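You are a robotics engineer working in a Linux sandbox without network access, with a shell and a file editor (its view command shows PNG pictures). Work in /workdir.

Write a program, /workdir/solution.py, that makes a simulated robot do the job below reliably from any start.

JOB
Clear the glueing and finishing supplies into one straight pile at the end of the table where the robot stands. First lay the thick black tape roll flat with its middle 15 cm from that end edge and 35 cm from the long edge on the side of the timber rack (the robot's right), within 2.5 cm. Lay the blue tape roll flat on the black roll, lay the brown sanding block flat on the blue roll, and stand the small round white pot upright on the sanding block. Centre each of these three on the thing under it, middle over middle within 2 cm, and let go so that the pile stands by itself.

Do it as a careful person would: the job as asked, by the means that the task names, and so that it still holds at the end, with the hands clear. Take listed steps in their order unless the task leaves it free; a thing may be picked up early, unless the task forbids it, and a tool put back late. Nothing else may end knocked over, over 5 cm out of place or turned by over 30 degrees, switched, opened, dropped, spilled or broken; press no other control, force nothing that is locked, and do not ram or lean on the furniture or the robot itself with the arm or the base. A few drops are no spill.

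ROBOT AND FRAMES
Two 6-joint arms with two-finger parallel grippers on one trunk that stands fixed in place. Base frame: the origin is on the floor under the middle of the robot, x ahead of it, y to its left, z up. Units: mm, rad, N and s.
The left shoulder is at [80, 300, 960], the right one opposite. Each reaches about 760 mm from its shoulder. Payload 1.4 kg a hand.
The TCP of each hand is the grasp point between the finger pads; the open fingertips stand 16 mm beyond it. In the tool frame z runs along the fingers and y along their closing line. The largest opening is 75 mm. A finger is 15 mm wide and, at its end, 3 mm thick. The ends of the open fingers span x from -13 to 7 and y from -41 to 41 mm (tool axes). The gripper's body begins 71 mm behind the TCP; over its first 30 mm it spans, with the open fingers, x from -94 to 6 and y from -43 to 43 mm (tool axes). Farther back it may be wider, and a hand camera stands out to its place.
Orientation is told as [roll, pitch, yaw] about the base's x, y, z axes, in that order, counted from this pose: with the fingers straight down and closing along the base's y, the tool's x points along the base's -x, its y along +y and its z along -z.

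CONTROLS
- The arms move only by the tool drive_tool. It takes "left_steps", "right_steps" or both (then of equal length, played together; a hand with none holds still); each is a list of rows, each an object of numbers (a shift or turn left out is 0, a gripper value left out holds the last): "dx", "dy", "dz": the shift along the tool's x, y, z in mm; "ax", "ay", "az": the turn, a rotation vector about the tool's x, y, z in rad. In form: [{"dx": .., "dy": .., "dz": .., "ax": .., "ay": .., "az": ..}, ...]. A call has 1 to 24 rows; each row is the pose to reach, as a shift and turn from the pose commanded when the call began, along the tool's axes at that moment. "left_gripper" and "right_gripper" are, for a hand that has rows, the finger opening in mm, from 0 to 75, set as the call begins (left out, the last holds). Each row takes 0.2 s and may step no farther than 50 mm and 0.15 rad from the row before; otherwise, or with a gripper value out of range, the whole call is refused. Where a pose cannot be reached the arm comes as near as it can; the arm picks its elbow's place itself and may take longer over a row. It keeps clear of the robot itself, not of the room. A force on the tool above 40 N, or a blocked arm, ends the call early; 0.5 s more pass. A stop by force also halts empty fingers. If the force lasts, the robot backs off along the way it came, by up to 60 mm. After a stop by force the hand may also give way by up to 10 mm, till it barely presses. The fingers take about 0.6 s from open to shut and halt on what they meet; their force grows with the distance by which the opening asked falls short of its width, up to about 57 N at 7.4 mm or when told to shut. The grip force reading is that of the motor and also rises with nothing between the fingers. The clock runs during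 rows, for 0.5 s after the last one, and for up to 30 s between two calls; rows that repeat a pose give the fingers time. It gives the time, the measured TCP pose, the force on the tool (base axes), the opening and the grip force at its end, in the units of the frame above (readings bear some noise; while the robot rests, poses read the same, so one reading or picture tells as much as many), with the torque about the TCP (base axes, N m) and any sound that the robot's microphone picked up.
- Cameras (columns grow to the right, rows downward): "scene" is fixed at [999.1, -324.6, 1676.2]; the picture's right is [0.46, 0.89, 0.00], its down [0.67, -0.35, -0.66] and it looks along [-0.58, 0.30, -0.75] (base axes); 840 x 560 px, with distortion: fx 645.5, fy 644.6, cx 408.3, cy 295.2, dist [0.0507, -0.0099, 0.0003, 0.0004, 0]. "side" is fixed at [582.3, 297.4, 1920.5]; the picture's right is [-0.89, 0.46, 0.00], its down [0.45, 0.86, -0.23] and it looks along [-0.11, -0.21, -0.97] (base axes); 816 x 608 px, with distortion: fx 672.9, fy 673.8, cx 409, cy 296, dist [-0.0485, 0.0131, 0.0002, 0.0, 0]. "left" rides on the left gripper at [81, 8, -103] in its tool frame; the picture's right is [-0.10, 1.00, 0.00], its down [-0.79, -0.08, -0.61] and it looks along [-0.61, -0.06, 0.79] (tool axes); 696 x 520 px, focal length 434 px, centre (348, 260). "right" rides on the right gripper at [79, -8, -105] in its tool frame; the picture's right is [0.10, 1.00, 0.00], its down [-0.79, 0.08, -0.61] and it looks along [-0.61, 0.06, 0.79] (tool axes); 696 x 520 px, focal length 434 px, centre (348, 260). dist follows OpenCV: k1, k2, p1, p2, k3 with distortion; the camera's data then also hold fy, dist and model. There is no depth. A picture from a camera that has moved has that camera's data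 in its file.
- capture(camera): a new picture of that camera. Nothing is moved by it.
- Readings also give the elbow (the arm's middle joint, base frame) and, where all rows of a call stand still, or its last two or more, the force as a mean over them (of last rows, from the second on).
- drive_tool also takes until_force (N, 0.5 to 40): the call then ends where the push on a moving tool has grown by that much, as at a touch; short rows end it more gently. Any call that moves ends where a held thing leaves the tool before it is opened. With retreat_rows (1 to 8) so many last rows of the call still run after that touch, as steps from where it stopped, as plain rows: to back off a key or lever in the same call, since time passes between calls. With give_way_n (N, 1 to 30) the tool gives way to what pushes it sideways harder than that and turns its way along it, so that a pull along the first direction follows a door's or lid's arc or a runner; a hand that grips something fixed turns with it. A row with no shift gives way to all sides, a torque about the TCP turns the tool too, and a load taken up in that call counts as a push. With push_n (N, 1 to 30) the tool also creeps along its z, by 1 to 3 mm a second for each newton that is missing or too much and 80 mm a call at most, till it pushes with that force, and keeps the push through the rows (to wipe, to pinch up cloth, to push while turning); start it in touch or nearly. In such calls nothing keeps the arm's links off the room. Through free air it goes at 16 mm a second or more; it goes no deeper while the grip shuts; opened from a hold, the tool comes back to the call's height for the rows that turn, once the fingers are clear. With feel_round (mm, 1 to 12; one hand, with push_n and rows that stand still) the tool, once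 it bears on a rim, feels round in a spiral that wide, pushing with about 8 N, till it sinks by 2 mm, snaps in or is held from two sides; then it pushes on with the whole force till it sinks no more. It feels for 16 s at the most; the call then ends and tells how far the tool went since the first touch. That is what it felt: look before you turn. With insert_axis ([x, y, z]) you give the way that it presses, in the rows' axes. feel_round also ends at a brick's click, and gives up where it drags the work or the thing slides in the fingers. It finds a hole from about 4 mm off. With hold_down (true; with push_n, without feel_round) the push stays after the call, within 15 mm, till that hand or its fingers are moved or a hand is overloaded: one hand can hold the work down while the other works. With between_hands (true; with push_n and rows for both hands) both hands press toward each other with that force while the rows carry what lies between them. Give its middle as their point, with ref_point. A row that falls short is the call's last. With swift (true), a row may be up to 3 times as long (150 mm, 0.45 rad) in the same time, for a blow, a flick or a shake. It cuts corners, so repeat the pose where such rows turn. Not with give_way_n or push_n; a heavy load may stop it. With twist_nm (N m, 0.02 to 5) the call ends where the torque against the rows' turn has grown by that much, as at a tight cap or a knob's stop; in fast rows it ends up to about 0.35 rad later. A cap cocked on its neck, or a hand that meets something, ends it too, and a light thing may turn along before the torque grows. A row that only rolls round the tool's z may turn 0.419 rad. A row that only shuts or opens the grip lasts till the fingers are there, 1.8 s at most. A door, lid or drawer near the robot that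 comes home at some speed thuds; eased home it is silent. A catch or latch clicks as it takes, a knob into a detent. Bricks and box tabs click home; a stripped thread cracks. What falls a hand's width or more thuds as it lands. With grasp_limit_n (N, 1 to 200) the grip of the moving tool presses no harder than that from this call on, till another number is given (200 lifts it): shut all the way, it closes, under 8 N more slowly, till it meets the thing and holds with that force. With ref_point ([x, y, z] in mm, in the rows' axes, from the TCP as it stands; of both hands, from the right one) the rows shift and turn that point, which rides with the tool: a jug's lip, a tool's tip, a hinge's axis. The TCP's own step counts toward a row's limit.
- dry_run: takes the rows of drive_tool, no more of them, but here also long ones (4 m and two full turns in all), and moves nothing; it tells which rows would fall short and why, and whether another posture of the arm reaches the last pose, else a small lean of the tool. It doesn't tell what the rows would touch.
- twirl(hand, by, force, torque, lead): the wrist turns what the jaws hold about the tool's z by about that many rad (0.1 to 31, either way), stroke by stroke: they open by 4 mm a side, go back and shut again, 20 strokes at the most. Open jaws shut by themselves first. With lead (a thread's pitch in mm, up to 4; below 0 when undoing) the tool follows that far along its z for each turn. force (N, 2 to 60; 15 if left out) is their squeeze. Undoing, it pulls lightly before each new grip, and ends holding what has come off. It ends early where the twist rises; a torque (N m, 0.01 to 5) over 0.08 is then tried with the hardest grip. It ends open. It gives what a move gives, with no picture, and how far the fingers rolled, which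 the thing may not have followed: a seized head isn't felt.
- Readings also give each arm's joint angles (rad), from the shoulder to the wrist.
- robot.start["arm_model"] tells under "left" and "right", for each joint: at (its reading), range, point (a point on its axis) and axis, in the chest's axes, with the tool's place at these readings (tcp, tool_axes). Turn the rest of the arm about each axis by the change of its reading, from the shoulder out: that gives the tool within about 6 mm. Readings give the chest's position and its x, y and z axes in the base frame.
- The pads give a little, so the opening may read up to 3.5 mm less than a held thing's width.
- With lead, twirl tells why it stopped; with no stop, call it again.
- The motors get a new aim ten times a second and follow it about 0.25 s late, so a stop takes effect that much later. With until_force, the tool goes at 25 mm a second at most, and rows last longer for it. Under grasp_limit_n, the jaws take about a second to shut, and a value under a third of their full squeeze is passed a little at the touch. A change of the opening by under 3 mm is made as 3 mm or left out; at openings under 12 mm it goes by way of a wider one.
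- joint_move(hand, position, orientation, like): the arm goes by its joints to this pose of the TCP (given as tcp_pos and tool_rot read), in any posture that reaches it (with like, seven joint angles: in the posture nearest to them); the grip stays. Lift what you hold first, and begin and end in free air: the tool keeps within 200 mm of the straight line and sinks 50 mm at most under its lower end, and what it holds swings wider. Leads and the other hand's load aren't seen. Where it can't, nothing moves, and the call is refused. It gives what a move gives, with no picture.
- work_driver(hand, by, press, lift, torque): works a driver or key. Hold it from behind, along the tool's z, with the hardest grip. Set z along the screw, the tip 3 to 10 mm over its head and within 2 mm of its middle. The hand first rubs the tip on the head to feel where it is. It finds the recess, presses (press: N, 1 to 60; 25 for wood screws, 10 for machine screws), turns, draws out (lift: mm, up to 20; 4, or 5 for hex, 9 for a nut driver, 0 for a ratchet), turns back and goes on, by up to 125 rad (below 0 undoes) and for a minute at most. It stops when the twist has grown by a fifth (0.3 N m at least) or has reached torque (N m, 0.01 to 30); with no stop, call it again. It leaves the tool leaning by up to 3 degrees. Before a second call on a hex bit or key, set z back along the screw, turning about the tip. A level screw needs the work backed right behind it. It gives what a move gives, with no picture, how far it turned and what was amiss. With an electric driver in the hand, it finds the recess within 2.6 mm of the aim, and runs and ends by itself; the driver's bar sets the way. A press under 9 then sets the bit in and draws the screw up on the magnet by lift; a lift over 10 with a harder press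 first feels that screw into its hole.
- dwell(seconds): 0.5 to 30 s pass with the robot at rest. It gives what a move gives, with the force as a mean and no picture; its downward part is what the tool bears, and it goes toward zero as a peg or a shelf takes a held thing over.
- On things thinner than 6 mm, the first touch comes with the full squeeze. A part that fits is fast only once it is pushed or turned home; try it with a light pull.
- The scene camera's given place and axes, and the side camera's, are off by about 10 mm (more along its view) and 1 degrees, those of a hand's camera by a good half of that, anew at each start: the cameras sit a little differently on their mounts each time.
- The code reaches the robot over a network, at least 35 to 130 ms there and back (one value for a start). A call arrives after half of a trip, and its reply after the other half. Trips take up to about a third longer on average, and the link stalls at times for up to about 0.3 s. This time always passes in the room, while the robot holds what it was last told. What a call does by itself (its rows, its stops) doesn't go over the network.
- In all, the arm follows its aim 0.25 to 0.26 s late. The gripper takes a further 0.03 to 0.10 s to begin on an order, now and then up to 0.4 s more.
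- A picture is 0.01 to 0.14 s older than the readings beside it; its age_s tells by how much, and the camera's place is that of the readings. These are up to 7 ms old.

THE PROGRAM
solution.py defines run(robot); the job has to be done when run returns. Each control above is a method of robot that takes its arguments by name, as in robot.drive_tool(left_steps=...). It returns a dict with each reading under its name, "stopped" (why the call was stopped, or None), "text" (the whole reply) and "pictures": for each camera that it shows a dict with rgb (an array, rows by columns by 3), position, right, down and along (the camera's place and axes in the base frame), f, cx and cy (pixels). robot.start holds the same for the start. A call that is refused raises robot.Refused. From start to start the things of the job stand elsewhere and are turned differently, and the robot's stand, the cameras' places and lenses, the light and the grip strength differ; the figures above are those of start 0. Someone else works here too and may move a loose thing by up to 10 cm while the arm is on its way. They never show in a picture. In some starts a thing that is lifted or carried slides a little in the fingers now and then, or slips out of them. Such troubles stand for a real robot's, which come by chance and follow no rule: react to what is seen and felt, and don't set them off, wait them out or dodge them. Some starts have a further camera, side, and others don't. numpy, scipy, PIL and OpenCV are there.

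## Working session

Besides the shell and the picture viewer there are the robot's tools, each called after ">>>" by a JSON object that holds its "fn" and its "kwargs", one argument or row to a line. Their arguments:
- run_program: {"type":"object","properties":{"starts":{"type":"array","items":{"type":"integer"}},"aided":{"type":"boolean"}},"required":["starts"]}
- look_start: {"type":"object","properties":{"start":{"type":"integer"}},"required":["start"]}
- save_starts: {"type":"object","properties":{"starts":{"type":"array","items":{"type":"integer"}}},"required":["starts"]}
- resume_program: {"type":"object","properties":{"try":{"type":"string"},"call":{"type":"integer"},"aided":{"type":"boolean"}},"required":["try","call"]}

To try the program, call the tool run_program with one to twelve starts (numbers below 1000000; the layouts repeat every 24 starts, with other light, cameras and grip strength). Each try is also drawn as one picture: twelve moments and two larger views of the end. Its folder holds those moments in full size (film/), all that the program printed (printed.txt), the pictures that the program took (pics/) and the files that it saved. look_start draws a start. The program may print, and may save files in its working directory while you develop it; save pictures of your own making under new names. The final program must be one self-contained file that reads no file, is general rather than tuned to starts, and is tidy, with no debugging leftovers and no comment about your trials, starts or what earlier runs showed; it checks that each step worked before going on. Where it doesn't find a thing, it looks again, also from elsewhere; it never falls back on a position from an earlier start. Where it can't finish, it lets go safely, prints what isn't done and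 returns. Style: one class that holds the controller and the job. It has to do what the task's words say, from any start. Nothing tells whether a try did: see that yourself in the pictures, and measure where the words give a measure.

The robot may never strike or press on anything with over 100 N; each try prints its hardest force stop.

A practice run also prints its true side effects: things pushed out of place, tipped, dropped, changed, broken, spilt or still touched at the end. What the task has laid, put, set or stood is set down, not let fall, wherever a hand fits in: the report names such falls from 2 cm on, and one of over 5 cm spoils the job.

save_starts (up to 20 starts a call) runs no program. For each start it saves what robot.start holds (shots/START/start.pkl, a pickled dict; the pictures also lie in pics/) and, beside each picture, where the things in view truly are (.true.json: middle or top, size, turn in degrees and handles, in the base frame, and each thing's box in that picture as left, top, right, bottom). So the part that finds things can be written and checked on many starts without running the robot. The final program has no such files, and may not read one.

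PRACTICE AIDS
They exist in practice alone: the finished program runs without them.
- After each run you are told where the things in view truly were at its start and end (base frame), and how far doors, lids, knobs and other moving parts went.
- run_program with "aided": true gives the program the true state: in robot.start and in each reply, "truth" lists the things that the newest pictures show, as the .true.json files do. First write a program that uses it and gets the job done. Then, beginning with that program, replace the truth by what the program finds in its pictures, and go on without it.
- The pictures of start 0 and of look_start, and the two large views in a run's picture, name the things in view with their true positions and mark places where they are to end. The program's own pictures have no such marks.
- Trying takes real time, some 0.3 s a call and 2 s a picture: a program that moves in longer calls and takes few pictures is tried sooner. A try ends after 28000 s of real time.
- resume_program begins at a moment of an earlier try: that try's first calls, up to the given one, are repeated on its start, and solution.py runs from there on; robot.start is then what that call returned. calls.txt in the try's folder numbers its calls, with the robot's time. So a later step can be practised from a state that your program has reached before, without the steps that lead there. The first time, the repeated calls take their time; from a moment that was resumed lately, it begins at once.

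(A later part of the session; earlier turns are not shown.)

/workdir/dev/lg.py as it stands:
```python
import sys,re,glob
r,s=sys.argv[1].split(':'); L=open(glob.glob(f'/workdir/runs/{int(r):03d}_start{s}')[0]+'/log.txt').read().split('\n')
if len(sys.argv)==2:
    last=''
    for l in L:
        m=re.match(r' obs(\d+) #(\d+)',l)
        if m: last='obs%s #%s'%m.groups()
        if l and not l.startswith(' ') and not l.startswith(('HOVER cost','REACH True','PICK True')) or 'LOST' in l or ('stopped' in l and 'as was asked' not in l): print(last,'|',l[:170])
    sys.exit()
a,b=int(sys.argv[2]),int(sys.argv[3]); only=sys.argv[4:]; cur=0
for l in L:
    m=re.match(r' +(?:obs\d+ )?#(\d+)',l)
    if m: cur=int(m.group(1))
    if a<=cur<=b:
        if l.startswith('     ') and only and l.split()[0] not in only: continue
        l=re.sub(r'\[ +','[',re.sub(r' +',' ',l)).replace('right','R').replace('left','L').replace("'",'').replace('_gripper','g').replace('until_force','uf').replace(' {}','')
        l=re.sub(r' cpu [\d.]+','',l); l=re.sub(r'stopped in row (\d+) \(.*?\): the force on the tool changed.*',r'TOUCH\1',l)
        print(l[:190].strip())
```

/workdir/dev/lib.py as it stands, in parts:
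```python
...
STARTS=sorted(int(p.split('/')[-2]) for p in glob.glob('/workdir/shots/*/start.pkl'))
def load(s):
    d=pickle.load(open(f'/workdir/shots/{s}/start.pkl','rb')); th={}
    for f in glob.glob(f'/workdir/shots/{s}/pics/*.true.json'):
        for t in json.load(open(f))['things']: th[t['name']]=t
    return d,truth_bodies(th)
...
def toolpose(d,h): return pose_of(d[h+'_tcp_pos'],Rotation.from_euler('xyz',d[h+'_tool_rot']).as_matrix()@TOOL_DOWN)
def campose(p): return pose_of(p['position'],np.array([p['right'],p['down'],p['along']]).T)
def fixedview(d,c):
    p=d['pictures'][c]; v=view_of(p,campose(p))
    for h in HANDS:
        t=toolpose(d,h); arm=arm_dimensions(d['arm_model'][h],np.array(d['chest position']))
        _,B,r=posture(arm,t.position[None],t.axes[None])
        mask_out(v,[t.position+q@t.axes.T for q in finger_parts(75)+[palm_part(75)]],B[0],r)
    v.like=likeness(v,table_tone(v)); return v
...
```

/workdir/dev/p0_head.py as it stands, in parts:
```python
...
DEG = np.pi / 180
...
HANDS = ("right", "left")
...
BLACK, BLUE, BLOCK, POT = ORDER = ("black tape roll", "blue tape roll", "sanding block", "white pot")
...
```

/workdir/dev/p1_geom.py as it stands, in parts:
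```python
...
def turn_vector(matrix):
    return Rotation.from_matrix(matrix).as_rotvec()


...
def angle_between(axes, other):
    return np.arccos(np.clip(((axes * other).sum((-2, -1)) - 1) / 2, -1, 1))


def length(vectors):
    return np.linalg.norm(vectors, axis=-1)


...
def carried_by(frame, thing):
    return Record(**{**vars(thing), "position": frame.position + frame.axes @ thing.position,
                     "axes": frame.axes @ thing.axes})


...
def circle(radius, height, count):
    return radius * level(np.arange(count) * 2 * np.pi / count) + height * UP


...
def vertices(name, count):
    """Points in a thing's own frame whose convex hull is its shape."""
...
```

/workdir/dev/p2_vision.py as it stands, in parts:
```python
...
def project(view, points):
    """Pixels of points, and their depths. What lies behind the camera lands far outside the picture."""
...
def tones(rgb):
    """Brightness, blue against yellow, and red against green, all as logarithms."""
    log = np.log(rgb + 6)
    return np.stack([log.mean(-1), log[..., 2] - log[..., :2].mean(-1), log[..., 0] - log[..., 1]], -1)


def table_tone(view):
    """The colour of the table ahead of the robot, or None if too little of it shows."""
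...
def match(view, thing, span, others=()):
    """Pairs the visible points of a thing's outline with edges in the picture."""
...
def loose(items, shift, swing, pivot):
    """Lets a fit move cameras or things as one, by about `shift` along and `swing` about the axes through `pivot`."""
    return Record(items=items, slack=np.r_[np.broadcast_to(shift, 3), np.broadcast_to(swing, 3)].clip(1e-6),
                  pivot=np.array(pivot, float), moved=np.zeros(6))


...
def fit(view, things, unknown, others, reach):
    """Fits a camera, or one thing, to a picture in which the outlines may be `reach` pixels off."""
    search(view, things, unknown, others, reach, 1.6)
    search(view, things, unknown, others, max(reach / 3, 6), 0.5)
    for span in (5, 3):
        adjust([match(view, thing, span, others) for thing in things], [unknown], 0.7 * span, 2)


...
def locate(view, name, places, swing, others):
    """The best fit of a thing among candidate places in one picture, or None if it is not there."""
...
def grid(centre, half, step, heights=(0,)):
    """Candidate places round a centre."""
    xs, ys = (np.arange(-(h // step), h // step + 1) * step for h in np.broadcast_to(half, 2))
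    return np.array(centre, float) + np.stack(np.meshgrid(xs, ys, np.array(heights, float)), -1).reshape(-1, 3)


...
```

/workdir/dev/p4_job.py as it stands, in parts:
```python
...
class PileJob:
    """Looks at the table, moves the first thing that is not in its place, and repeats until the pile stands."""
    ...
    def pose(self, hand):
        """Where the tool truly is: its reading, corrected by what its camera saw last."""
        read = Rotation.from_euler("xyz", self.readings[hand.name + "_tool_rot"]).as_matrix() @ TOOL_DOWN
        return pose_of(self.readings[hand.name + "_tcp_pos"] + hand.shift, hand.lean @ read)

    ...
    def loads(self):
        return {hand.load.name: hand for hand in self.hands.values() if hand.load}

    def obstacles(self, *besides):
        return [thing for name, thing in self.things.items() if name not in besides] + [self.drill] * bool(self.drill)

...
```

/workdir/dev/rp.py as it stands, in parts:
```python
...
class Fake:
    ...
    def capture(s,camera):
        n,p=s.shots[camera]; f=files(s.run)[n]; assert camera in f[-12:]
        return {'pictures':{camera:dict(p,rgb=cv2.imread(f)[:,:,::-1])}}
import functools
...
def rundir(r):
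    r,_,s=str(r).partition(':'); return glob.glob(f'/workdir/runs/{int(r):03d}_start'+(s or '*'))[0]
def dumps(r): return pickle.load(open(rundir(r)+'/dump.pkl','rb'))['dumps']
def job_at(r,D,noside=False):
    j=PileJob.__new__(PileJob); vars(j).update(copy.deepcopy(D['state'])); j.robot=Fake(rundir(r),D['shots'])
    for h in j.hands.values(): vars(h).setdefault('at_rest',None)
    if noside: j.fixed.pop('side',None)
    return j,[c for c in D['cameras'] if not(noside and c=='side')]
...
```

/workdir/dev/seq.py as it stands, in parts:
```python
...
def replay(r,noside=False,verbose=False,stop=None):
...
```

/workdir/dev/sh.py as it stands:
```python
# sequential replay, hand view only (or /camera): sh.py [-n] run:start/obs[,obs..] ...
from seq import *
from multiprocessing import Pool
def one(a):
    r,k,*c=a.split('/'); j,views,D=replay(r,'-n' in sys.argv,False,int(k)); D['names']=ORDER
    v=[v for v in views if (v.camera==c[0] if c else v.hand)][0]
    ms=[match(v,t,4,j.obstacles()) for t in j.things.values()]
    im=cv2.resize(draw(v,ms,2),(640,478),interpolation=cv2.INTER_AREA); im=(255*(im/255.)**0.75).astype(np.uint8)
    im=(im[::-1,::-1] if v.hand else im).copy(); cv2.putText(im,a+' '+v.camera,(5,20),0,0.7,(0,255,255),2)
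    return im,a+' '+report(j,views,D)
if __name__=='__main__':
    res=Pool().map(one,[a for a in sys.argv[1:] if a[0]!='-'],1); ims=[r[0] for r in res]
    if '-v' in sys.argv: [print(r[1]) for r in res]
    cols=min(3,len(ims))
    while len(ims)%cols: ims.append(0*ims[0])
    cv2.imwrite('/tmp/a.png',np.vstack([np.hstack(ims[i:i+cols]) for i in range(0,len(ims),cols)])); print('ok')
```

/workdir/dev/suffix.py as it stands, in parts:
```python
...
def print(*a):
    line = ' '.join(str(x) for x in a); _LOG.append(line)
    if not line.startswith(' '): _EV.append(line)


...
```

```bash
cd /workdir/dev; python3 sh.py -v 7:4/5 7:4/38 7:4/38/scene 7:4/38/side 7:13/6 7:13/32 | cut -c1-200; python3 lg.py 7:4 140 180 pot | cut -c1-220
```

```text
7:4/5 r lean[-1.   8.1 -0.7] shift[  9.8 -14.8 -18. ]
    black [642.6 -44.4 924. ] tilt [-0. -0.] ERR[ 5.6 -1.4 -0. ] true tilt 0 ri 0.29/0.41 sc 0.98/0.80 si 0.75/0.47
    blue [644.  138.  912.5] tilt [-0. -0.] ERR[ 6.  -1.   0.5] true tilt 0 ri 0.04/0.82 sc 0.00/0.00 si 1.00/0.82
    block [485.2 236.8 915. ] tilt [-0. -0.] ERR[ 6.2 -1.2 -0. ] true tilt 0 ri 0.00/0.00 sc 1.00/0.55 si 1.00/1.00
    pot [ 583.4 -181.9  922.5] tilt [-0. -0.] ERR[ 5.4 -0.9 -0.5] true tilt 0 ri 0.00/0.00 sc 1.00/1.00 si 1.00/1.00
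7:4/38 r lean[0.1 8.9 0.4] shift[  7.6  -3.5 -29.9]
    black [565.  -13.9 924. ] tilt [-0. -0.] ERR[ 5.  -0.9 -0. ] true tilt 0 ri 0.00/0.00 sc 0.96/0.42 si 0.56/0.08
    blue [564.7 -12.  960.5] tilt [-0. -0.] ERR[ 5.7 -1.   0.5] true tilt 0 ri 0.00/0.00 sc 0.95/0.36 si 0.91/0.28
    block [563.5 -15.6 988. ] tilt [-0. -0.] ERR[ 5.5 -1.6 -0. ] true tilt 0 ri 0.25/0.10 sc 0.72/0.72 si 0.96/0.57
    pot [ 546.9  -49.9 1061.5] tilt [-0.9  3.2] ERR[-0.1  7.1 -2.5] true tilt 5 ri 0.89/0.81 sc 0.08/0.19 si 0.00/0.14
7:4/38/scene r lean[0.1 8.9 0.4] shift[  7.6  -3.5 -29.9]
    black [565.  -13.9 924. ] tilt [-0. -0.] ERR[ 5.  -0.9 -0. ] true tilt 0 ri 0.00/0.00 sc 0.96/0.42 si 0.56/0.08
    blue [564.7 -12.  960.5] tilt [-0. -0.] ERR[ 5.7 -1.   0.5] true tilt 0 ri 0.00/0.00 sc 0.95/0.36 si 0.91/0.28
    block [563.5 -15.6 988. ] tilt [-0. -0.] ERR[ 5.5 -1.6 -0. ] true tilt 0 ri 0.25/0.10 sc 0.72/0.72 si 0.96/0.57
    pot [ 546.9  -49.9 1061.5] tilt [-0.9  3.2] ERR[-0.1  7.1 -2.5] true tilt 5 ri 0.89/0.81 sc 0.08/0.19 si 0.00/0.14
7:4/38/side r lean[0.1 8.9 0.4] shift[  7.6  -3.5 -29.9]
    black [565.  -13.9 924. ] tilt [-0. -0.] ERR[ 5.  -0.9 -0. ] true tilt 0 ri 0.00/0.00 sc 0.96/0.42 si 0.56/0.08
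    blue [564.7 -12.  960.5] tilt [-0. -0.] ERR[ 5.7 -1.   0.5] true tilt 0 ri 0.00/0.00 sc 0.95/0.36 si 0.91/0.28
    block [563.5 -15.6 988. ] tilt [-0. -0.] ERR[ 5.5 -1.6 -0. ] true tilt 0 ri 0.25/0.10 sc 0.72/0.72 si 0.96/0.57
    pot [ 546.9  -49.9 1061.5] tilt [-0.9  3.2] ERR[-0.1  7.1 -2.5] true tilt 5 ri 0.89/0.81 sc 0.08/0.19 si 0.00/0.14
7:13/6 r lean[ 2.6 -5.8  0.3] shift[-16.4   9.5   6.2]
    black [581.4 -10.5 938.5] tilt [-1.7  0.4] ERR[-7.6  6.5 -1.5] true tilt 1 ri 0.91/0.57 sc 0.82/0.75 si 1.00/0.48
    blue [673.9 187.2 912.5] tilt [0. 0.] ERR[-9.1  7.2  0.5] true tilt 0 ri 0.27/0.75 sc 1.00/0.96 si 1.00/1.00
    block [533.6 222.8 915. ] tilt [-0.  0.] ERR[-9.4  5.8  0. ] true tilt 0 ri 0.55/0.61 sc 1.00/0.10 si 0.97/1.00
    pot [ 512.6 -276.1  922.5] tilt [ 0. -0.] ERR[-6.4  5.9 -0.5] true tilt 0 ri 0.00/0.00 sc 1.00/1.00 si 1.00/1.00
7:13/32 r lean[ 1.9 -4.4  0.5] shift[-11.1   4.3   9.5]
    black [592.4   0.4 924. ] tilt [-0.  0.] ERR[-7.6  7.4  0. ] true tilt 0 ri 0.92/0.33 sc 0.89/0.39 si 0.79/0.37
    blue [588.9  -2.5 960.5] tilt [-0. -0.] ERR[-8.1  6.5  0.5] true tilt 0 ri 1.00/0.28 sc 0.83/0.46 si 0.90/0.62
    block [589.1  -6.6 988. ] tilt [-0. -0.] ERR[-7.9  6.4 -0. ] true tilt 0 ri 0.96/0.35 sc 0.88/1.00 si 0.95/1.00
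    pot [ 512.9 -276.4  922.5] tilt [-0.  0.] ERR[-6.1  5.6 -0.5] true tilt 0 ri 0.29/0.88 sc 1.00/0.70 si 0.97/0.37
ok
obs31 #142 l lean[-1.7 0.5 0.1] shift[-2.7 -2.4 2. ]
PUT True
#143 L n=6 d=0 {Lg: 75.0} -> [562.8 -14.1 992.1] F[-0.2 0.8 0.7] gap 75.0 0N t=134 stops so far: 1, the hardest at 40 N
#144 L n=9 d=60 -> [546.2 -0.3 1042.7] F[-0.8 -0.2 -2.9] gap 75.0 0N t=136 stops so far: 1, the hardest at 40 N
#145 L n=15 d=352 -> [330.4 275.1 1090.9] F[5.1 -2. 4.7] gap 75.0 0N t=140 stops so far: 1, the hardest at 40 N
obs32 #149 r lean[1.5 8.1 -2. ] shift[-0.3 -3.3 -14.5] l lean[-1.5 -1.8 0.8] shift[-3. -0.8 3.3]
pot [579.8 -181.2 922.5] tilt 0.0 ERR[1.8 -0.2 -0.5] truetilt 0 sc 0.97/1.00 si 0.99/1.00 ri 0.97/1.00 le 0.96/1.00
MOVE for pot : pot R -> [559.6 -14.8 1003. ] cost 0.2 hold [[0. -38. 39.7]] pitch 44 heading 8
#150 R n=12 d=265 {Rg: 38.0} -> [563.7 -220.5 1002.9] F[1.2 -0.9 3.5] gap 38.2 0N t=146 stops so far: 1, the hardest at 40 N
obs33 #153 r lean[1.2 8.5 -1.9] shift[4.5 -4. -26.7]
pot [579.9 -181. 922.5] tilt 0.0 ERR[1.9 -0. -0.5] truetilt 0 ri 0.92/0.95 sc 0.00/0.00 si 0.93/0.56
HOVER cost 0.3 pitch 44 heading 8
#154 R n=2 d=7 {Rg: 38.0} -> [562.2 -216.1 995.7] F[-0.2 -0.7 1.6] gap 38.2 0N t=148 stops so far: 1, the hardest at 40 N
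obs34 #157 r lean[1.2 8.4 -1.9] shift[4.3 -4.1 -26.8]
pot [579.9 -181. 922.5] tilt 0.0 ERR[1.9 -0. -0.5] truetilt 0 ri 0.92/0.94 sc 0.00/0.00 si 0.96/0.51
#158 R n=6 d=35 {uf: 18, Rg: 38.0} -> [577. -215.1 960. ] F[-6. -0.3 -0.6] gap 38.2 0N t=151 stops so far: 1, the hardest at 40 N
obs35 #161 r lean[1.1 8.4 -2.3] shift[3.9 -2.5 -26.5]
pot [579.8 -180.9 922.5] tilt 0.0 ERR[1.8 0.1 -0.5] truetilt 0 ri 0.50/0.88 sc 0.00/0.00 si 1.00/0.46
#162 R n=2 d=7 {uf: 18, Rg: 38.0} -> [581.1 -215. 965.4] F[-4. -0.2 -1.3] gap 38.2 0N t=153 stops so far: 1, the hardest at 40 N
obs36 #165 r lean[1.1 8.6 -2.3] shift[4.2 -1.3 -27.5]
pot [579.7 -181. 922.5] tilt 0.0 ERR[1.7 0. -0.5] truetilt 0 ri 0.51/0.90 sc 0.00/0.00 si 1.00/0.39
REACH True
#166 R n=6 d=0 {Rg: 0.0} -> [586.4 -211.5 972.8] F[-0.9 -0.2 0.7] gap 4.7 53N t=156 stops so far: 1, the hardest at 40 N
#167 R n=6 d=34 -> [573.5 -213.3 984.6] F[2.7 -1. -3.8] gap 4.5 53N t=158 stops so far: 1, the hardest at 40 N
#168 R n=3 d=13 -> [567.2 -214.9 996.6] F[1.4 0.5 -2.8] gap 4.5 53N t=159 stops so far: 1, the hardest at 40 N
PICK True
obs37 #171 r lean[2.5 8.4 -2.3] shift[3.9 -0.8 -28.2]
pot [568.4 -179.6 948.4] tilt 4.9 ERR[1.4 1.4 0.4] truetilt 6 inhand[12.8 35.4 17.2] ri 0.63/0.81 sc 0.00/0.00 si 1.00/0.36
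#172 R n=23 d=171 -> [544.2 -82.4 1110.3] F[-0.5 -2.6 -0.8] gap 4.5 53N t=166 stops so far: 1, the hardest at 40 N
obs38 #175 r lean[5.9 5. -5.2] shift[9.5 -5.5 -41.9]
pot [552.2 -52.5 1049.5] tilt 10.7 ERR[5.2 4.5 -14.5] truetilt 5 inhand[16.4 32.2 17.3] ri 0.49/0.67 sc 0.70/0.28 si 0.85/0.24
PUT False
obs39 #178 r lean[7.1 4.2 -5.1] shift[5.9 -8.4 -42.7]
pot [550.7 -52.4 1052.8] tilt 6.3 ERR[3.7 4.6 -11.2] truetilt 5 inhand[12.8 35.2 16.9] ri 0.86/0.82 sc 0.00/0.00 si 0.86/0.46
#179 R n=20 d=144 -> [547.9 -174.1 1000.9] F[-5.1 -1.1 -0.7] gap 4.5 53N t=174 stops so far: 1, the hardest at 40 N
```

View /tmp/a.png

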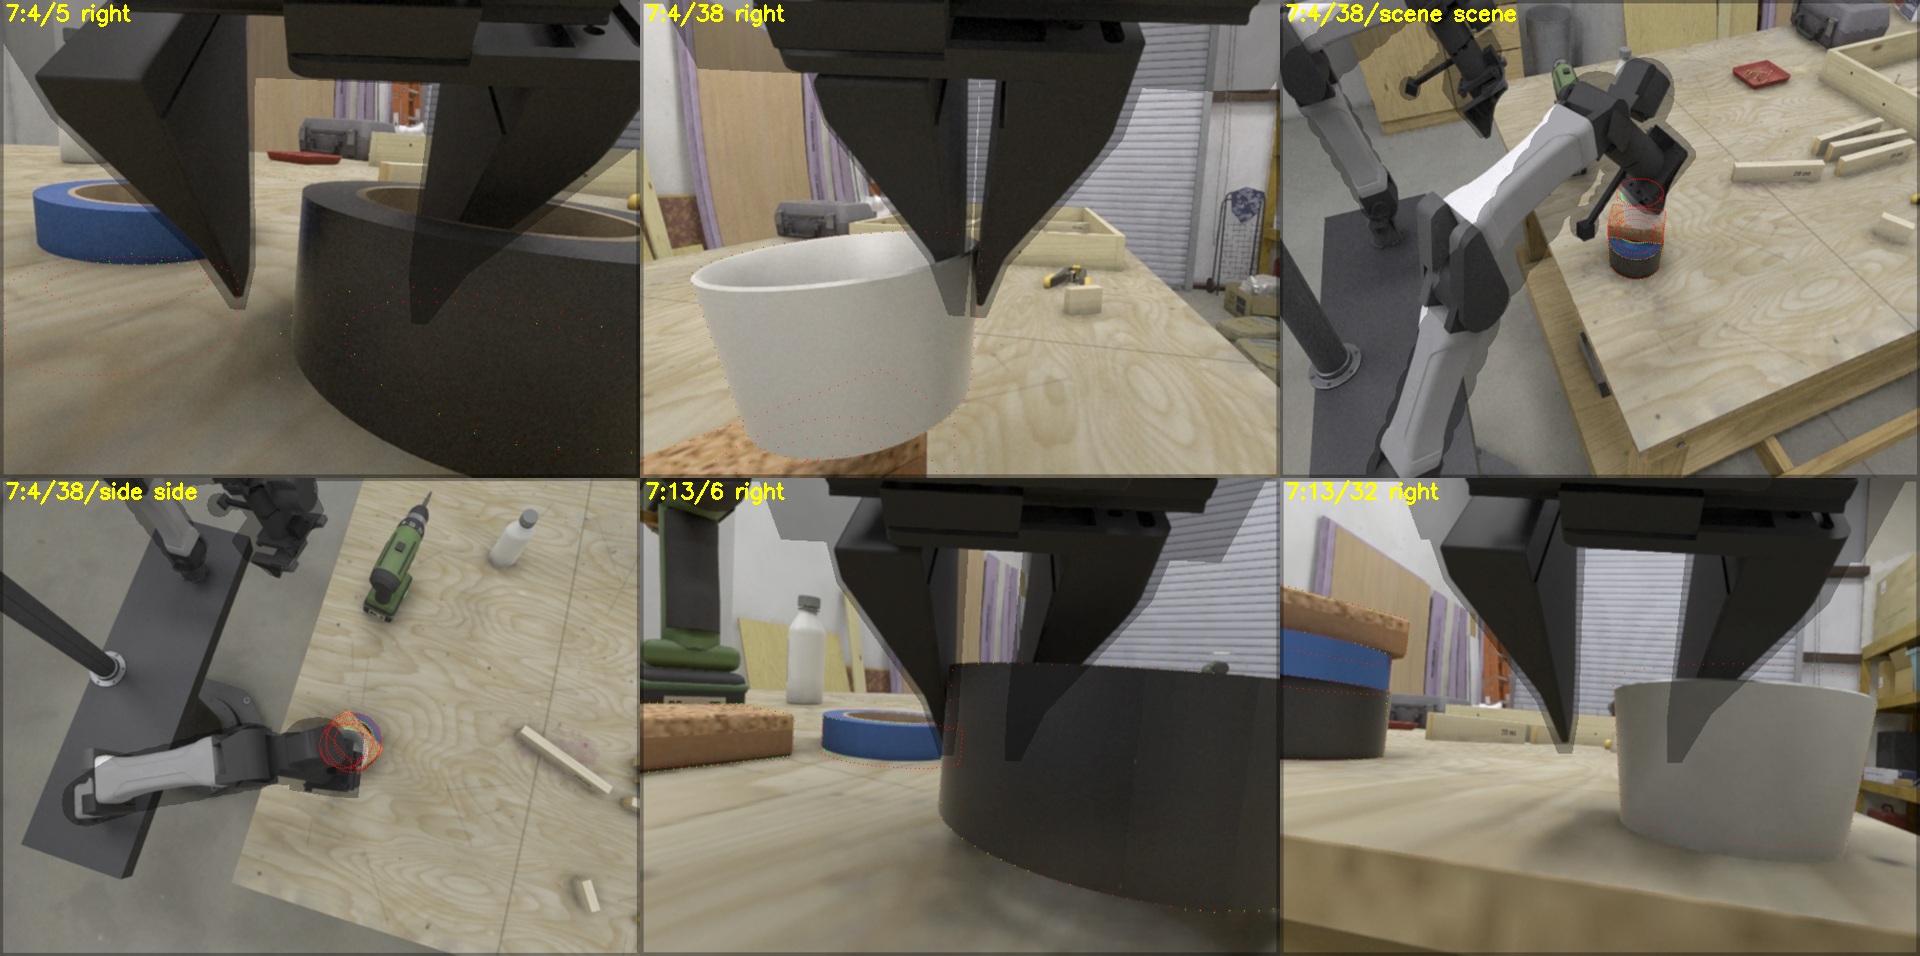

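```bash
cd /workdir/dev; python3 lg.py 7:4 5 40 black | cut -c1-260; grep -n "#2[0-9] " ../runs/007_start4/log.txt | cut -c1-420
```

```text
obs0 #6 r lean[1.1 8. -2.6] shift[-1.4 -2.5 -9.6] l lean[-1.6 -1.4 1.3] shift[0.1 -1.7 2.9]
black [640.5 -43. 924. ] tilt 0.0 ERR[2.5 -0. -0. ] truetilt 0 sc 1.00/1.00 si 0.91/1.00 ri 0.97/0.30 le 0.89/0.49
table (array([400.4, -359.6, 900. ]), np.float64(-0.2)) [400. -360. 900.] drill (array([544.5, 350.5, 900. ]), 80) [539.0, 346.0, 925.0]
MOVE for black : black R -> [551.6 -10.1 900. ] cost 0.2 hold [[0. 46. 36.7]] pitch 44 heading 32
#7 R n=16 d=383 {Rg: 56.0} -> [596.4 -11.8 1010.9] F[4.6 2.3 1.2] gap 56.0 0N t=16
#8 R n=2 d=17 {Rg: 56.0} -> [595.2 -13.1 993. ] F[10.6 5.6 3.2] gap 56.0 0N t=17
obs1 #11 r lean[1.4 6.7 -2.1] shift[1.3 -6. -14.5]
black [639.7 -43.5 924. ] tilt 0.0 ERR[1.7 -0.5 -0. ] truetilt 0 ri 0.15/0.58 sc 0.99/0.82 si 0.82/0.59
HOVER cost 0.2 pitch 44 heading 32
#12 R n=2 d=6 {Rg: 56.0} -> [596. -10.9 994.6] F[-6.2 -3.6 -1.2] gap 56.0 0N t=19
obs2 #15 r lean[-1.5 8.4 -1.5] shift[3.4 -15.1 -25.5]
black [639.7 -43.7 924. ] tilt 0.0 ERR[1.7 -0.7 -0. ] truetilt 0 ri 0.74/0.66 sc 1.00/0.82 si 0.81/0.59
#16 R n=3 d=12 {Rg: 56.0} -> [595.5 -1.8 989.6] F[1. -0.3 0.5] gap 56.0 0N t=20
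obs3 #19 r lean[-1.6 8.4 -1.5] shift[3.9 -15.5 -26.6]
black [639.8 -43.7 924. ] tilt 0.0 ERR[1.8 -0.7 -0. ] truetilt 0 ri 0.77/0.56 sc 1.00/0.74 si 0.78/0.54
#20 R n=6 d=33 {uf: 18, Rg: 56.0} -> [611.1 10.4 971.1] F[-13.3 -7.6 -3.7] gap 56.0 0N t=23
obs4 #23 r lean[3.3 4.2 -0.6] shift[4.6 -15. -28. ]
black [639.9 -43.7 924. ] tilt 0.0 ERR[1.9 -0.7 -0. ] truetilt 0 ri 0.64/0.31 sc 1.00/0.72 si 0.75/0.48
#24 R n=3 d=6 {uf: 18, Rg: 56.0} -> [618.7 15.6 982.7] F[-10.9 -7.4 -1. ] gap 56.0 0N t=25
obs5 #27 r lean[3.3 4.2 -0.6] shift[4.6 -15. -28. ]
black [638.9 -43.9 924. ] tilt 0.0 ERR[1.9 -0.9 -0. ] truetilt 0 ri 0.14/0.28 sc 0.99/0.78 si 0.76/0.44
#28 R n=4 d=21 {uf: 18, Rg: 56.0} -> [613.6 9.7 952.5] F[0.7 0.3 -3.1] gap 56.0 0N t=28 TOUCH4
obs6 #31 r lean[-1.4 6.6 -0.9] shift[-7.9 -20.2 -32.6]
black [627.9 -46.9 924. ] tilt 0.0 ERR[1.9 -0.9 -0. ] truetilt 0 ri 0.88/0.40 sc 0.96/0.63 si 0.74/0.40
#32 R n=4 d=17 {uf: 18, Rg: 56.0} -> [614.2 10.9 964.8] F[2.7 1.1 1.8] gap 56.0 0N t=30 TOUCH3
obs7 #35 r lean[2.8 3.7 -0.2] shift[-6.2 -16.8 -31. ]
black [627.8 -46.9 924. ] tilt 0.0 ERR[1.8 -0.9 -0. ] truetilt 0 ri 0.69/0.33 sc 0.99/0.66 si 0.75/0.46
REACH True
#36 R n=6 d=0 {Rg: 0.0} -> [611.8 11. 959.3] F[-13.7 -7.3 -0.7] gap 22.3 53N t=32
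#37 R n=6 d=34 -> [613.7 14. 967.5] F[5.7 3.9 -0.7] gap 22.3 52N t=34 stopped in row 5 (R hand): the force on the tool passed its limit at 40 N (the reading stops so far: 1, the hardest at
#38 R n=4 d=17 -> [601.3 7. 969.9] F[9.6 5.5 0.5] gap 22.3 53N t=35 stops so far: 1, the hardest at 40 N
#39 R n=3 d=14 -> [595. 3.1 979.7] F[13.5 7.8 1.4] gap 22.3 53N t=37 stops so far: 1, the hardest at 40 N
PICK True
21:  #20 right n=6 d=33 {'until_force': 18, 'right_gripper': 56.0} -> [611.1  10.4 971.1] F[-13.3  -7.6  -3.7] gap 56.0 0N t=23  
22: obs4 #23 r lean[ 3.3  4.2 -0.6] shift[  4.6 -15.  -28. ] cpu 0.5
24:  #24 right n=3 d=6 {'until_force': 18, 'right_gripper': 56.0} -> [618.7  15.6 982.7] F[-10.9  -7.4  -1. ] gap 56.0 0N t=25  
25: obs5 #27 r lean[ 3.3  4.2 -0.6] shift[  4.6 -15.  -28. ] cpu 0.6
27:  #28 right n=4 d=21 {'until_force': 18, 'right_gripper': 56.0} -> [613.6   9.7 952.5] F[ 0.7  0.3 -3.1] gap 56.0 0N t=28 stopped in row 4 (right hand): the force on the tool changed by as much as was asked; the  
```

```bash
cd /workdir/dev; cat > t9.py <<'EOF'
from rp import *
for r in sorted(glob.glob('/workdir/runs/00[67]_*')):
    DD=pickle.load(open(r+'/dump.pkl','rb'))['dumps']; rel={}
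    for k,D in enumerate(DD):
        for n,c,p in D['shots']:
            if c in HANDS:
                t=toolpose(D['state']['readings'],c); cam=campose(p)
                rel.setdefault(c,[]).append((k,(cam.position-t.position)@t.axes,t.axes.T@cam.axes))
    out=[]
    for c,L in rel.items():
        med=np.median([l[1] for l in L],0); R=L[int(np.argmin([length(l[1]-med) for l in L]))][2]
        out+=['%d:%.0f/%.1f'%(k,length(p-med),angle_between(a,R)/DEG) for k,p,a in L if length(p-med)>2]
    print(r[-11:],len(DD),' '.join(out))
print(DD[3]['shots'][0][2].keys())
EOF
python3 t9.py
```

```text
/006_start1 40 
/006_start2 30 
006_start23 54 
/006_start8 76 
007_start10 38 
007_start11 37 
007_start12 43 
007_start13 40 
/007_start2 39 
/007_start3 51 
/007_start4 54 5:2/0.0
/007_start5 39 
/007_start6 61 37:2/0.6
/007_start9 64 
dict_keys(['position', 'right', 'down', 'along', 'f', 'cx', 'cy', 'age_s'])
```

```bash
cd /workdir/dev; cat > t10.py <<'EOF'
from seq import *
old=PileJob.align; oa=PileJob.bundle
def al(s,v):
    h=v.hand; a=(turn_vector(h.lean)/DEG,h.shift.copy(),[(round(m.support,2),round(m.seen,2)) for t in s.things.values() for m in [match(v,t,3,s.obstacles())]]); old(s,v)
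    print('before',*a,'\n after',turn_vector(h.lean)/DEG,h.shift,[(round(m.support,2),round(m.seen,2)) for t in s.things.values() for m in [match(v,t,3,s.obstacles())]], np.array(s.readings[h.name+'_tool_rot'])/DEG)
PileJob.align=al
r,k=sys.argv[1].split('/'); j,views,D=replay(r,False,False,int(k))
EOF
python3 t10.py 7:4/6 | sed 's/np.float64//g'
```

```text
before [0. 0. 0.] [0. 0. 0.] [((0.03), (1.0)), ((0.0), (0.0)), ((0.02), (0.4)), ((0.02), (0.41))] 
 after [ 1.1  7.7 -2.5] [  3.6  -3.3 -11.3] [((0.97), (1.0)), ((0.0), (0.0)), ((1.0), (0.28)), ((0.97), (0.3))] [ -0.1 -22.7  11.4]
before [0. 0. 0.] [0. 0. 0.] [((0.2), (0.93)), ((0.19), (1.0)), ((0.04), (1.0)), ((0.05), (0.32))] 
 after [-1.5 -1.2  1.4] [ 4.4 -3.   4. ] [((1.0), (0.81)), ((0.95), (1.0)), ((0.97), (1.0)), ((0.88), (0.48))] [  0.2 -22.8 -11.5]
before [ 1.1  7.8 -2.5] [  1.7  -4.  -10.5] [((0.0), (0.0)), ((0.0), (0.0)), ((0.1), (0.87)), ((0.07), (0.58))] 
 after [-1.6  8.4 -1.2] [  6.8 -12.6 -28. ] [((0.0), (0.0)), ((0.0), (0.0)), ((0.94), (0.72)), ((0.77), (0.68))] [ -8.2 -49.7  41. ]
before [-1.5  8.3 -1. ] [  7.3 -12.7 -28.2] [((0.0), (0.0)), ((0.0), (0.0)), ((0.15), (0.73)), ((0.15), (0.62))] 
 after [-1.5  8.1 -1.2] [  8.3 -14.6 -26.3] [((0.0), (0.0)), ((0.0), (0.0)), ((0.93), (0.76)), ((0.73), (0.66))] [ -7.9 -49.5  40.3]
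before [-1.5  8.2 -1.2] [  8.3 -14.7 -26.2] [((0.0), (0.0)), ((0.0), (0.0)), ((0.29), (0.77)), ((0.5), (0.55))] 
 after [-1.6  8.2 -1.3] [  8.2 -15.6 -27. ] [((0.0), (0.0)), ((0.0), (0.0)), ((0.94), (0.75)), ((0.79), (0.58))] [ -5.3 -50.2  37.5]
before [-1.6  8.3 -1.4] [  8.  -15.8 -26.9] [((0.0), (0.0)), ((0.0), (0.0)), ((0.96), (0.73)), ((0.92), (0.43))] 
 after [-1.5  8.2 -1.5] [  7.5 -16.2 -26.9] [((0.0), (0.0)), ((0.0), (0.0)), ((0.96), (0.73)), ((0.92), (0.44))] [ -4.8 -52.5  36.9]
before [-1.5  8.2 -1.6] [  7.3 -16.4 -26.9] [((0.0), (0.0)), ((0.0), (0.0)), ((0.0), (0.72)), ((0.24), (0.44))] 
 after [-1.1  8.3 -1. ] [ 11.1 -14.6 -18.3] [((0.0), (0.0)), ((0.0), (0.0)), ((0.03), (0.81)), ((0.25), (0.41))] [ -7.4 -49.7  37.7]
before [-1.   8.1 -0.7] [  9.8 -14.8 -18. ] [((0.0), (0.0)), ((0.0), (0.0)), ((0.04), (0.59)), ((0.4), (0.41))] 
 after [-2.1  7.8  1.7] [  2.8 -21.4 -31.2] [((0.0), (0.0)), ((0.0), (0.0)), ((0.88), (0.41)), ((0.96), (0.44))] [ -8.6 -45.   38.7]
```

```bash
cd /workdir/dev; cat > t10.py <<'EOF'
from seq import *
old=PileJob.align; N=[0]
def al(s,v):
    h=v.hand; N[0]+=1
    if N[0]==7:
        for d in (1,1.5,2,3):
            c=Record(**vars(v)); u=loose([c],6*d,2*DEG*d,s.pose(h).position); fit(c,list(s.things.values()),u,s.obstacles(),60*d)
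            print(d,u.moved*u.slack*[1,1,1,57.3,57.3,57.3],[(round(m.support,2),round(m.seen,2)) for t in s.things.values() for m in [match(c,t,3,s.obstacles())]])
    old(s,v)
PileJob.align=al
j,views,D=replay('7:4',False,False,5); print(D['shots'][0][2]['age_s'])
P=pickle.load(open(rundir('7:4')+'/dump.pkl','rb'))
for n,a,rep in P['log']:
    if 15<n<33: print(n,np.round(rep['right_joint angles'],3).tolist(),{k:round(v,3) for k,v in a['right_steps'][-1].items()})
EOF
python3 t10.py | sed 's/np.float64//g'
```

```text
1 [3.8 1.8 8.5 0.4 0.  0.6] [((0.0), (0.0)), ((0.0), (0.0)), ((0.03), (0.81)), ((0.25), (0.41))]
1.5 [-20.5 -13.7 -24.2  -3.6   1.7  -0.5] [((0.0), (0.0)), ((0.0), (0.0)), ((0.82), (0.52)), ((0.2), (0.57))]
2 [-15.8  -9.2 -28.8  -2.2   3.4   0.5] [((0.0), (0.0)), ((0.0), (0.0)), ((0.95), (0.49)), ((0.94), (0.47))]
3 [-15.8  -9.2 -28.8  -2.2   3.4   0.5] [((0.0), (0.0)), ((0.0), (0.0)), ((0.95), (0.49)), ((0.93), (0.47))]
0.02
16 [0.51, 0.777, 0.0, 0.922, 0.564, 1.552, -0.093] {'dx': -7.24, 'dy': 9.029, 'dz': 0.212, 'ax': -0.008, 'ay': -0.036, 'az': 0.035}
20 [0.513, 0.838, 0.0, 0.913, 0.471, 1.552, -0.079] {'dx': 7.125, 'dy': 3.221, 'dz': 32.402, 'ax': 0.0, 'ay': -0.027, 'az': 0.004}
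24 [0.527, 1.007, 0.0, 0.524, 0.737, 1.6, -0.086] {'dx': 5.189, 'dy': 0.424, 'dz': 3.762, 'ax': 0.032, 'ay': 0.119, 'az': -0.021}
28 [0.529, 1.045, 0.0, 0.529, 0.771, 1.616, -0.103] {'dx': 20.354, 'dy': 1.527, 'dz': 3.702, 'ax': -0.002, 'ay': 0.071, 'az': -0.009}
32 [0.525, 1.012, 0.0, 0.56, 0.745, 1.6, -0.098] {'dx': -11.771, 'dy': 1.571, 'dz': -12.298, 'ax': -0.045, 'ay': -0.087, 'az': 0.046}
```

```bash
cd /workdir/dev; cat > t11.py <<'EOF'
from rp import *
ims=[]
for a in sys.argv[1:]:
    r,k=a.split('/'); D=dumps(r)[int(k)]; j,cams=job_at(r,D); c=[c for c in cams if c in HANDS][0]; v=j.capture(c)
    t=tones(v.rgb)-j.wood[c]
    rgb=(255*(v.rgb/255)**0.8).astype(np.uint8)[...,::-1]
    row=[rgb,cv2.applyColorMap(np.clip((t[...,1]+0.1)/0.6*255,0,255).astype(np.uint8),cv2.COLORMAP_TURBO),cv2.applyColorMap(np.clip((t[...,2]+0.2)/0.3*255,0,255).astype(np.uint8),cv2.COLORMAP_TURBO),np.dstack([(v.like[POT]*255).astype(np.uint8)]*3)]
    ims.append(np.hstack([cv2.resize(i,(460,340),interpolation=cv2.INTER_AREA)[::-1,::-1] for i in row]))
cv2.imwrite('/tmp/a.png',np.vstack(ims)); print('ok')
EOF
python3 t11.py 7:13/32 7:9/49 7:10/31 7:2/32
```

```text
ok
```

View /tmp/a.png

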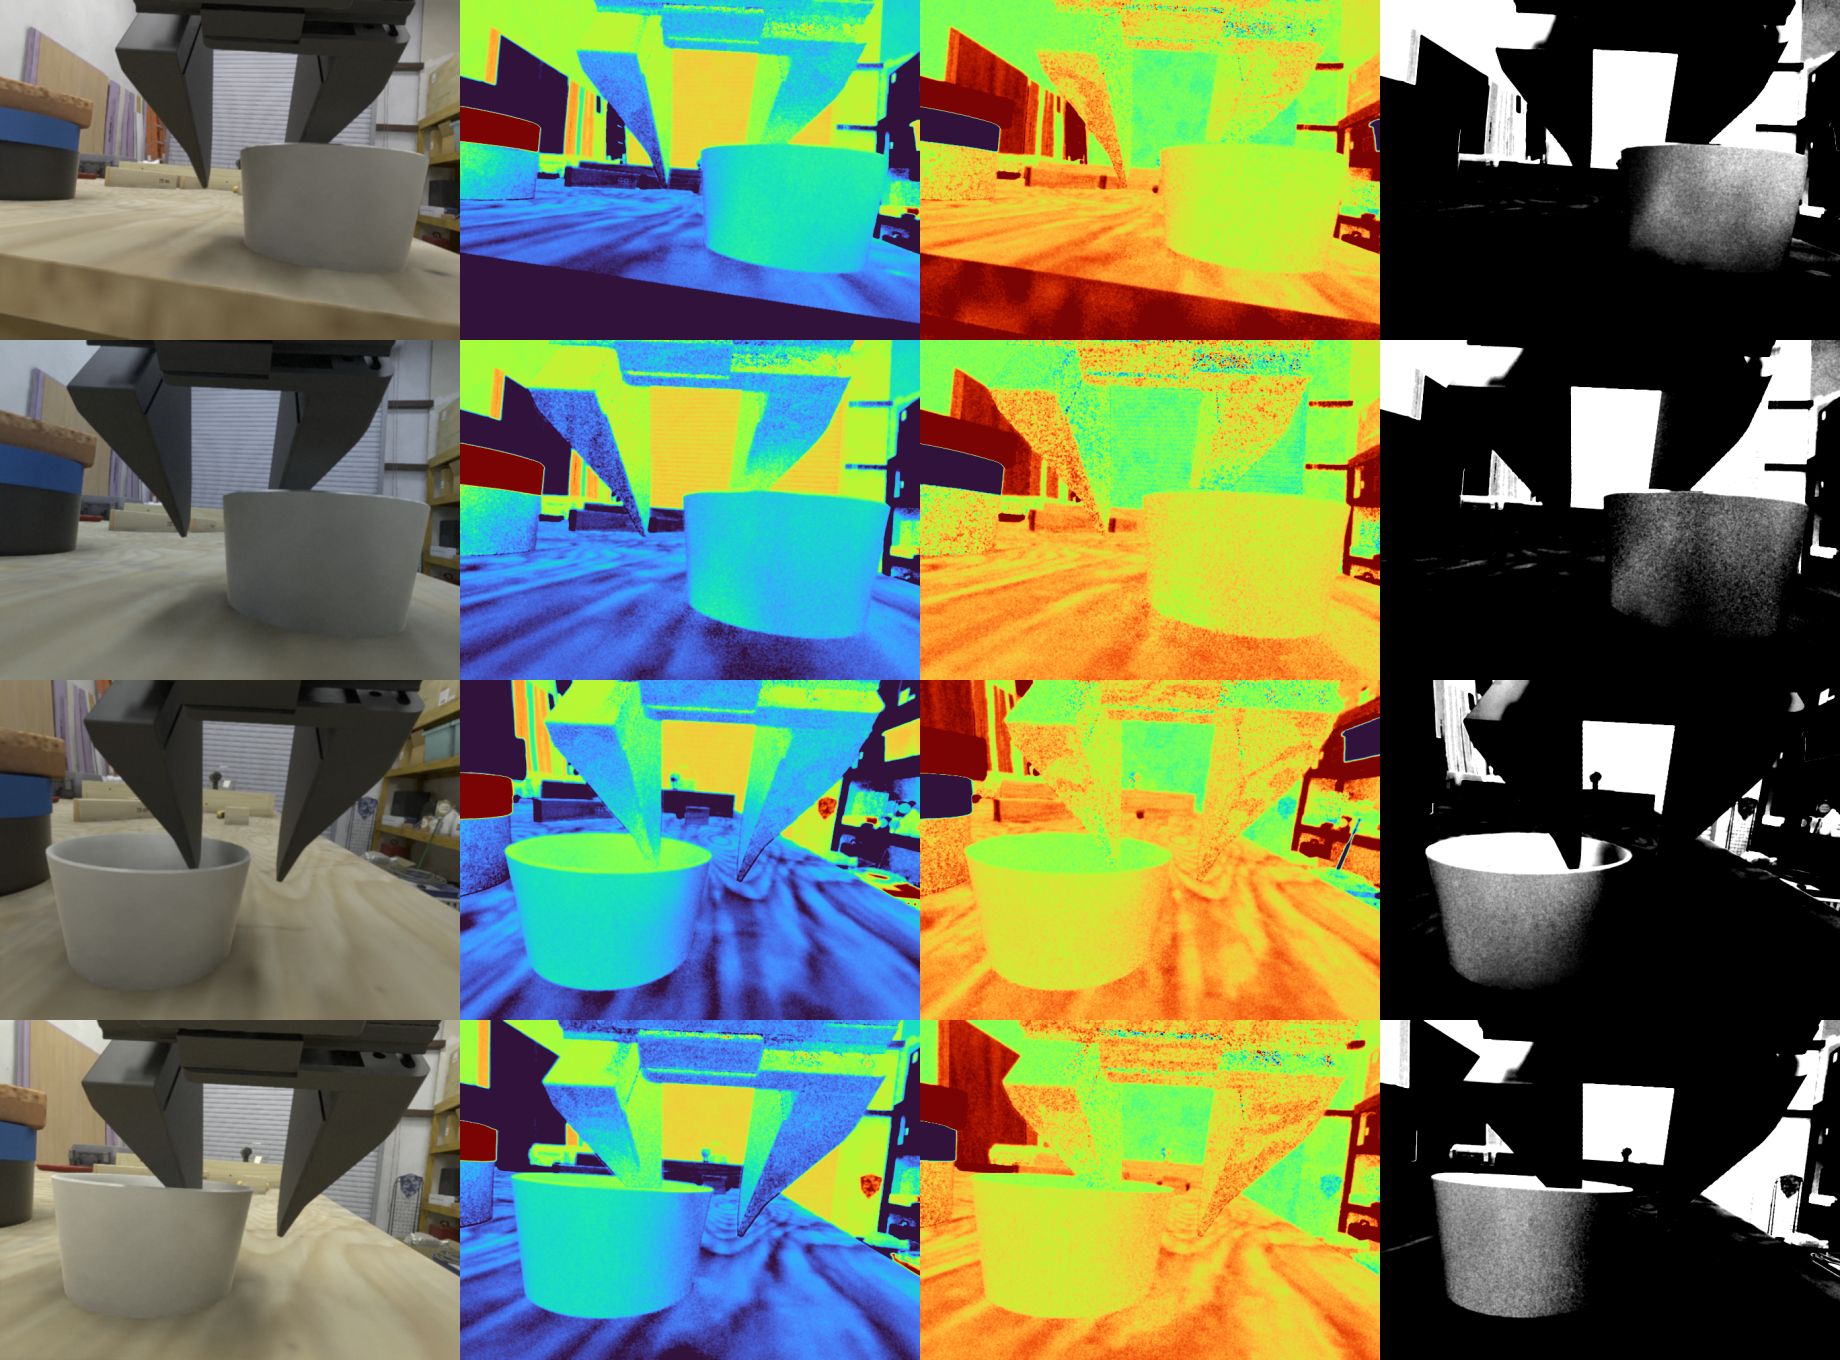

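```bash
cd /workdir/dev; cat > t12.py <<'EOF'
from rp import *
import matplotlib; matplotlib.use('Agg'); import matplotlib.pyplot as plt
rng=np.random.default_rng(0); S={k:[] for k in ('hw','ht','hb','fw','ft','fb')}
def add(v,wood,th,key,others):
    t=tones(v.rgb)-wood
    px=project(v,th.position+vertices(POT,48)@th.axes.T)[0]; m=np.zeros(v.free.shape,np.uint8); cv2.fillConvexPoly(m,cv2.convexHull(px.astype(np.int32)),1)
    top=np.zeros_like(m); cv2.fillConvexPoly(top,cv2.convexHull(px[-48:].astype(np.int32)),1)
    k=np.ones((9,9) if key=='h' else (3,3),np.uint8); fr=v.free>0.99
    for nm,mask in (('w',cv2.erode(m*(1-top),k)),('t',cv2.erode(top,k)),('b',cv2.dilate(m,k,iterations=5)-cv2.dilate(m,k,iterations=2))):
        a=t[(mask>0)&fr]
        if len(a)>10: S[key+nm].append(a[rng.integers(len(a),size=60)])
for r in sorted(glob.glob('/workdir/runs/00[67]_*')):
    rr='%d:%s'%(int(r.split('/')[-1][:3]),r.split('start')[1]); DD=dumps(rr)
    for k in range(len(DD)-12,len(DD)-1,2):
        D=DD[k]; j,cams=job_at(rr,D)
        if POT not in j.things or len(cams)>len(j.fixed)+1: continue
        h=[c for c in cams if c in HANDS][0]; v=j.capture(h); th=j.things[POT]
        if POT in j.loads(): th=carried_by(j.pose(j.hands[h]),j.hands[h].load)
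        if length(th.position-v.position)<220 and project(v,th.position)[1]>50: add(v,j.wood[h],th,'h',[])
for s in STARTS:
    d,T=load(s)
    for c in d['pictures']:
        if c not in HANDS:
            v=fixedview(d,c); res=locate(v,POT,grid(T[POT].position,50,8),DEG,[])
            if res: add(v,table_tone(v),res.thing,'f',[])
pickle.dump(S,open('/tmp/S.pkl','wb'))
f,ax=plt.subplots(2,2,figsize=(16,12))
for i,key in enumerate('hf'):
    for nm,c in (('b','g'),('w','r'),('t','b')):
        a=np.vstack(S[key+nm]); ax[i,0].plot(a[:,1],a[:,2],c+'.',ms=2); ax[i,1].plot(a[:,1]-1.5*a[:,2],a[:,0],c+'.',ms=2)
    ax[i,0].set_xlim(-.2,.45); ax[i,0].set_ylim(-.12,.1); ax[i,1].set_xlim(-.25,.55); ax[i,1].set_ylim(-1.5,.6); ax[i,0].grid(); ax[i,1].grid()
plt.tight_layout(); plt.savefig('/tmp/a.png',dpi=90); print('ok')
EOF
python3 t12.py
```

```text
Traceback (most recent call last):
  File "/workdir/dev/t12.py", line 2, in <module>
    import matplotlib; matplotlib.use('Agg'); import matplotlib.pyplot as plt
    ^^^^^^^^^^^^^^^^^
ModuleNotFoundError: No module named 'matplotlib'
```

```bash
cd /workdir/dev; python3 - <<'EOF'
s=open('t12.py').read()
s=s.replace("import matplotlib; matplotlib.use('Agg'); import matplotlib.pyplot as plt\n","")
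s=s[:s.index('f,ax=plt')]+'''
def plot(pts,xl,yl):
    im=np.full((500,800,3),255,np.uint8)
    X=lambda x:((x-xl[0])/(xl[1]-xl[0])*800); Y=lambda y:(500-(y-yl[0])/(yl[1]-yl[0])*500)
    for x in np.arange(np.ceil(xl[0]*10),xl[1]*10)/10: cv2.line(im,(int(X(x)),0),(int(X(x)),500),(200,200,200)); cv2.putText(im,'%.1f'%x,(int(X(x)),495),0,.4,(0,0,0))
    for y in np.linspace(*yl,5): cv2.line(im,(0,int(Y(y))),(800,int(Y(y))),(200,200,200)); cv2.putText(im,'%.2f'%y,(0,int(Y(y))+12),0,.4,(0,0,0))
    for x,y,c in pts:
        for a,b in zip(X(x),Y(y)): cv2.circle(im,(int(a),int(b)),1,c,-1)
    return im
rows=[]
for key in 'hf':
    A=[(np.vstack(S[key+nm]),c) for nm,c in (('b',(0,160,0)),('w',(0,0,255)),('t',(255,0,0)))]
    rows.append(np.hstack([plot([(a[:,1],a[:,2],c) for a,c in A],(-.2,.45),(-.12,.12)),plot([(a[:,1]-1.5*a[:,2],a[:,0],c) for a,c in A],(-.25,.55),(-1.5,.5))]))
cv2.imwrite('/tmp/a.png',np.vstack(rows)); print('ok')
'''
open('t12.py','w').write(s)
EOF
python3 t12.py
```

```text
ok
```

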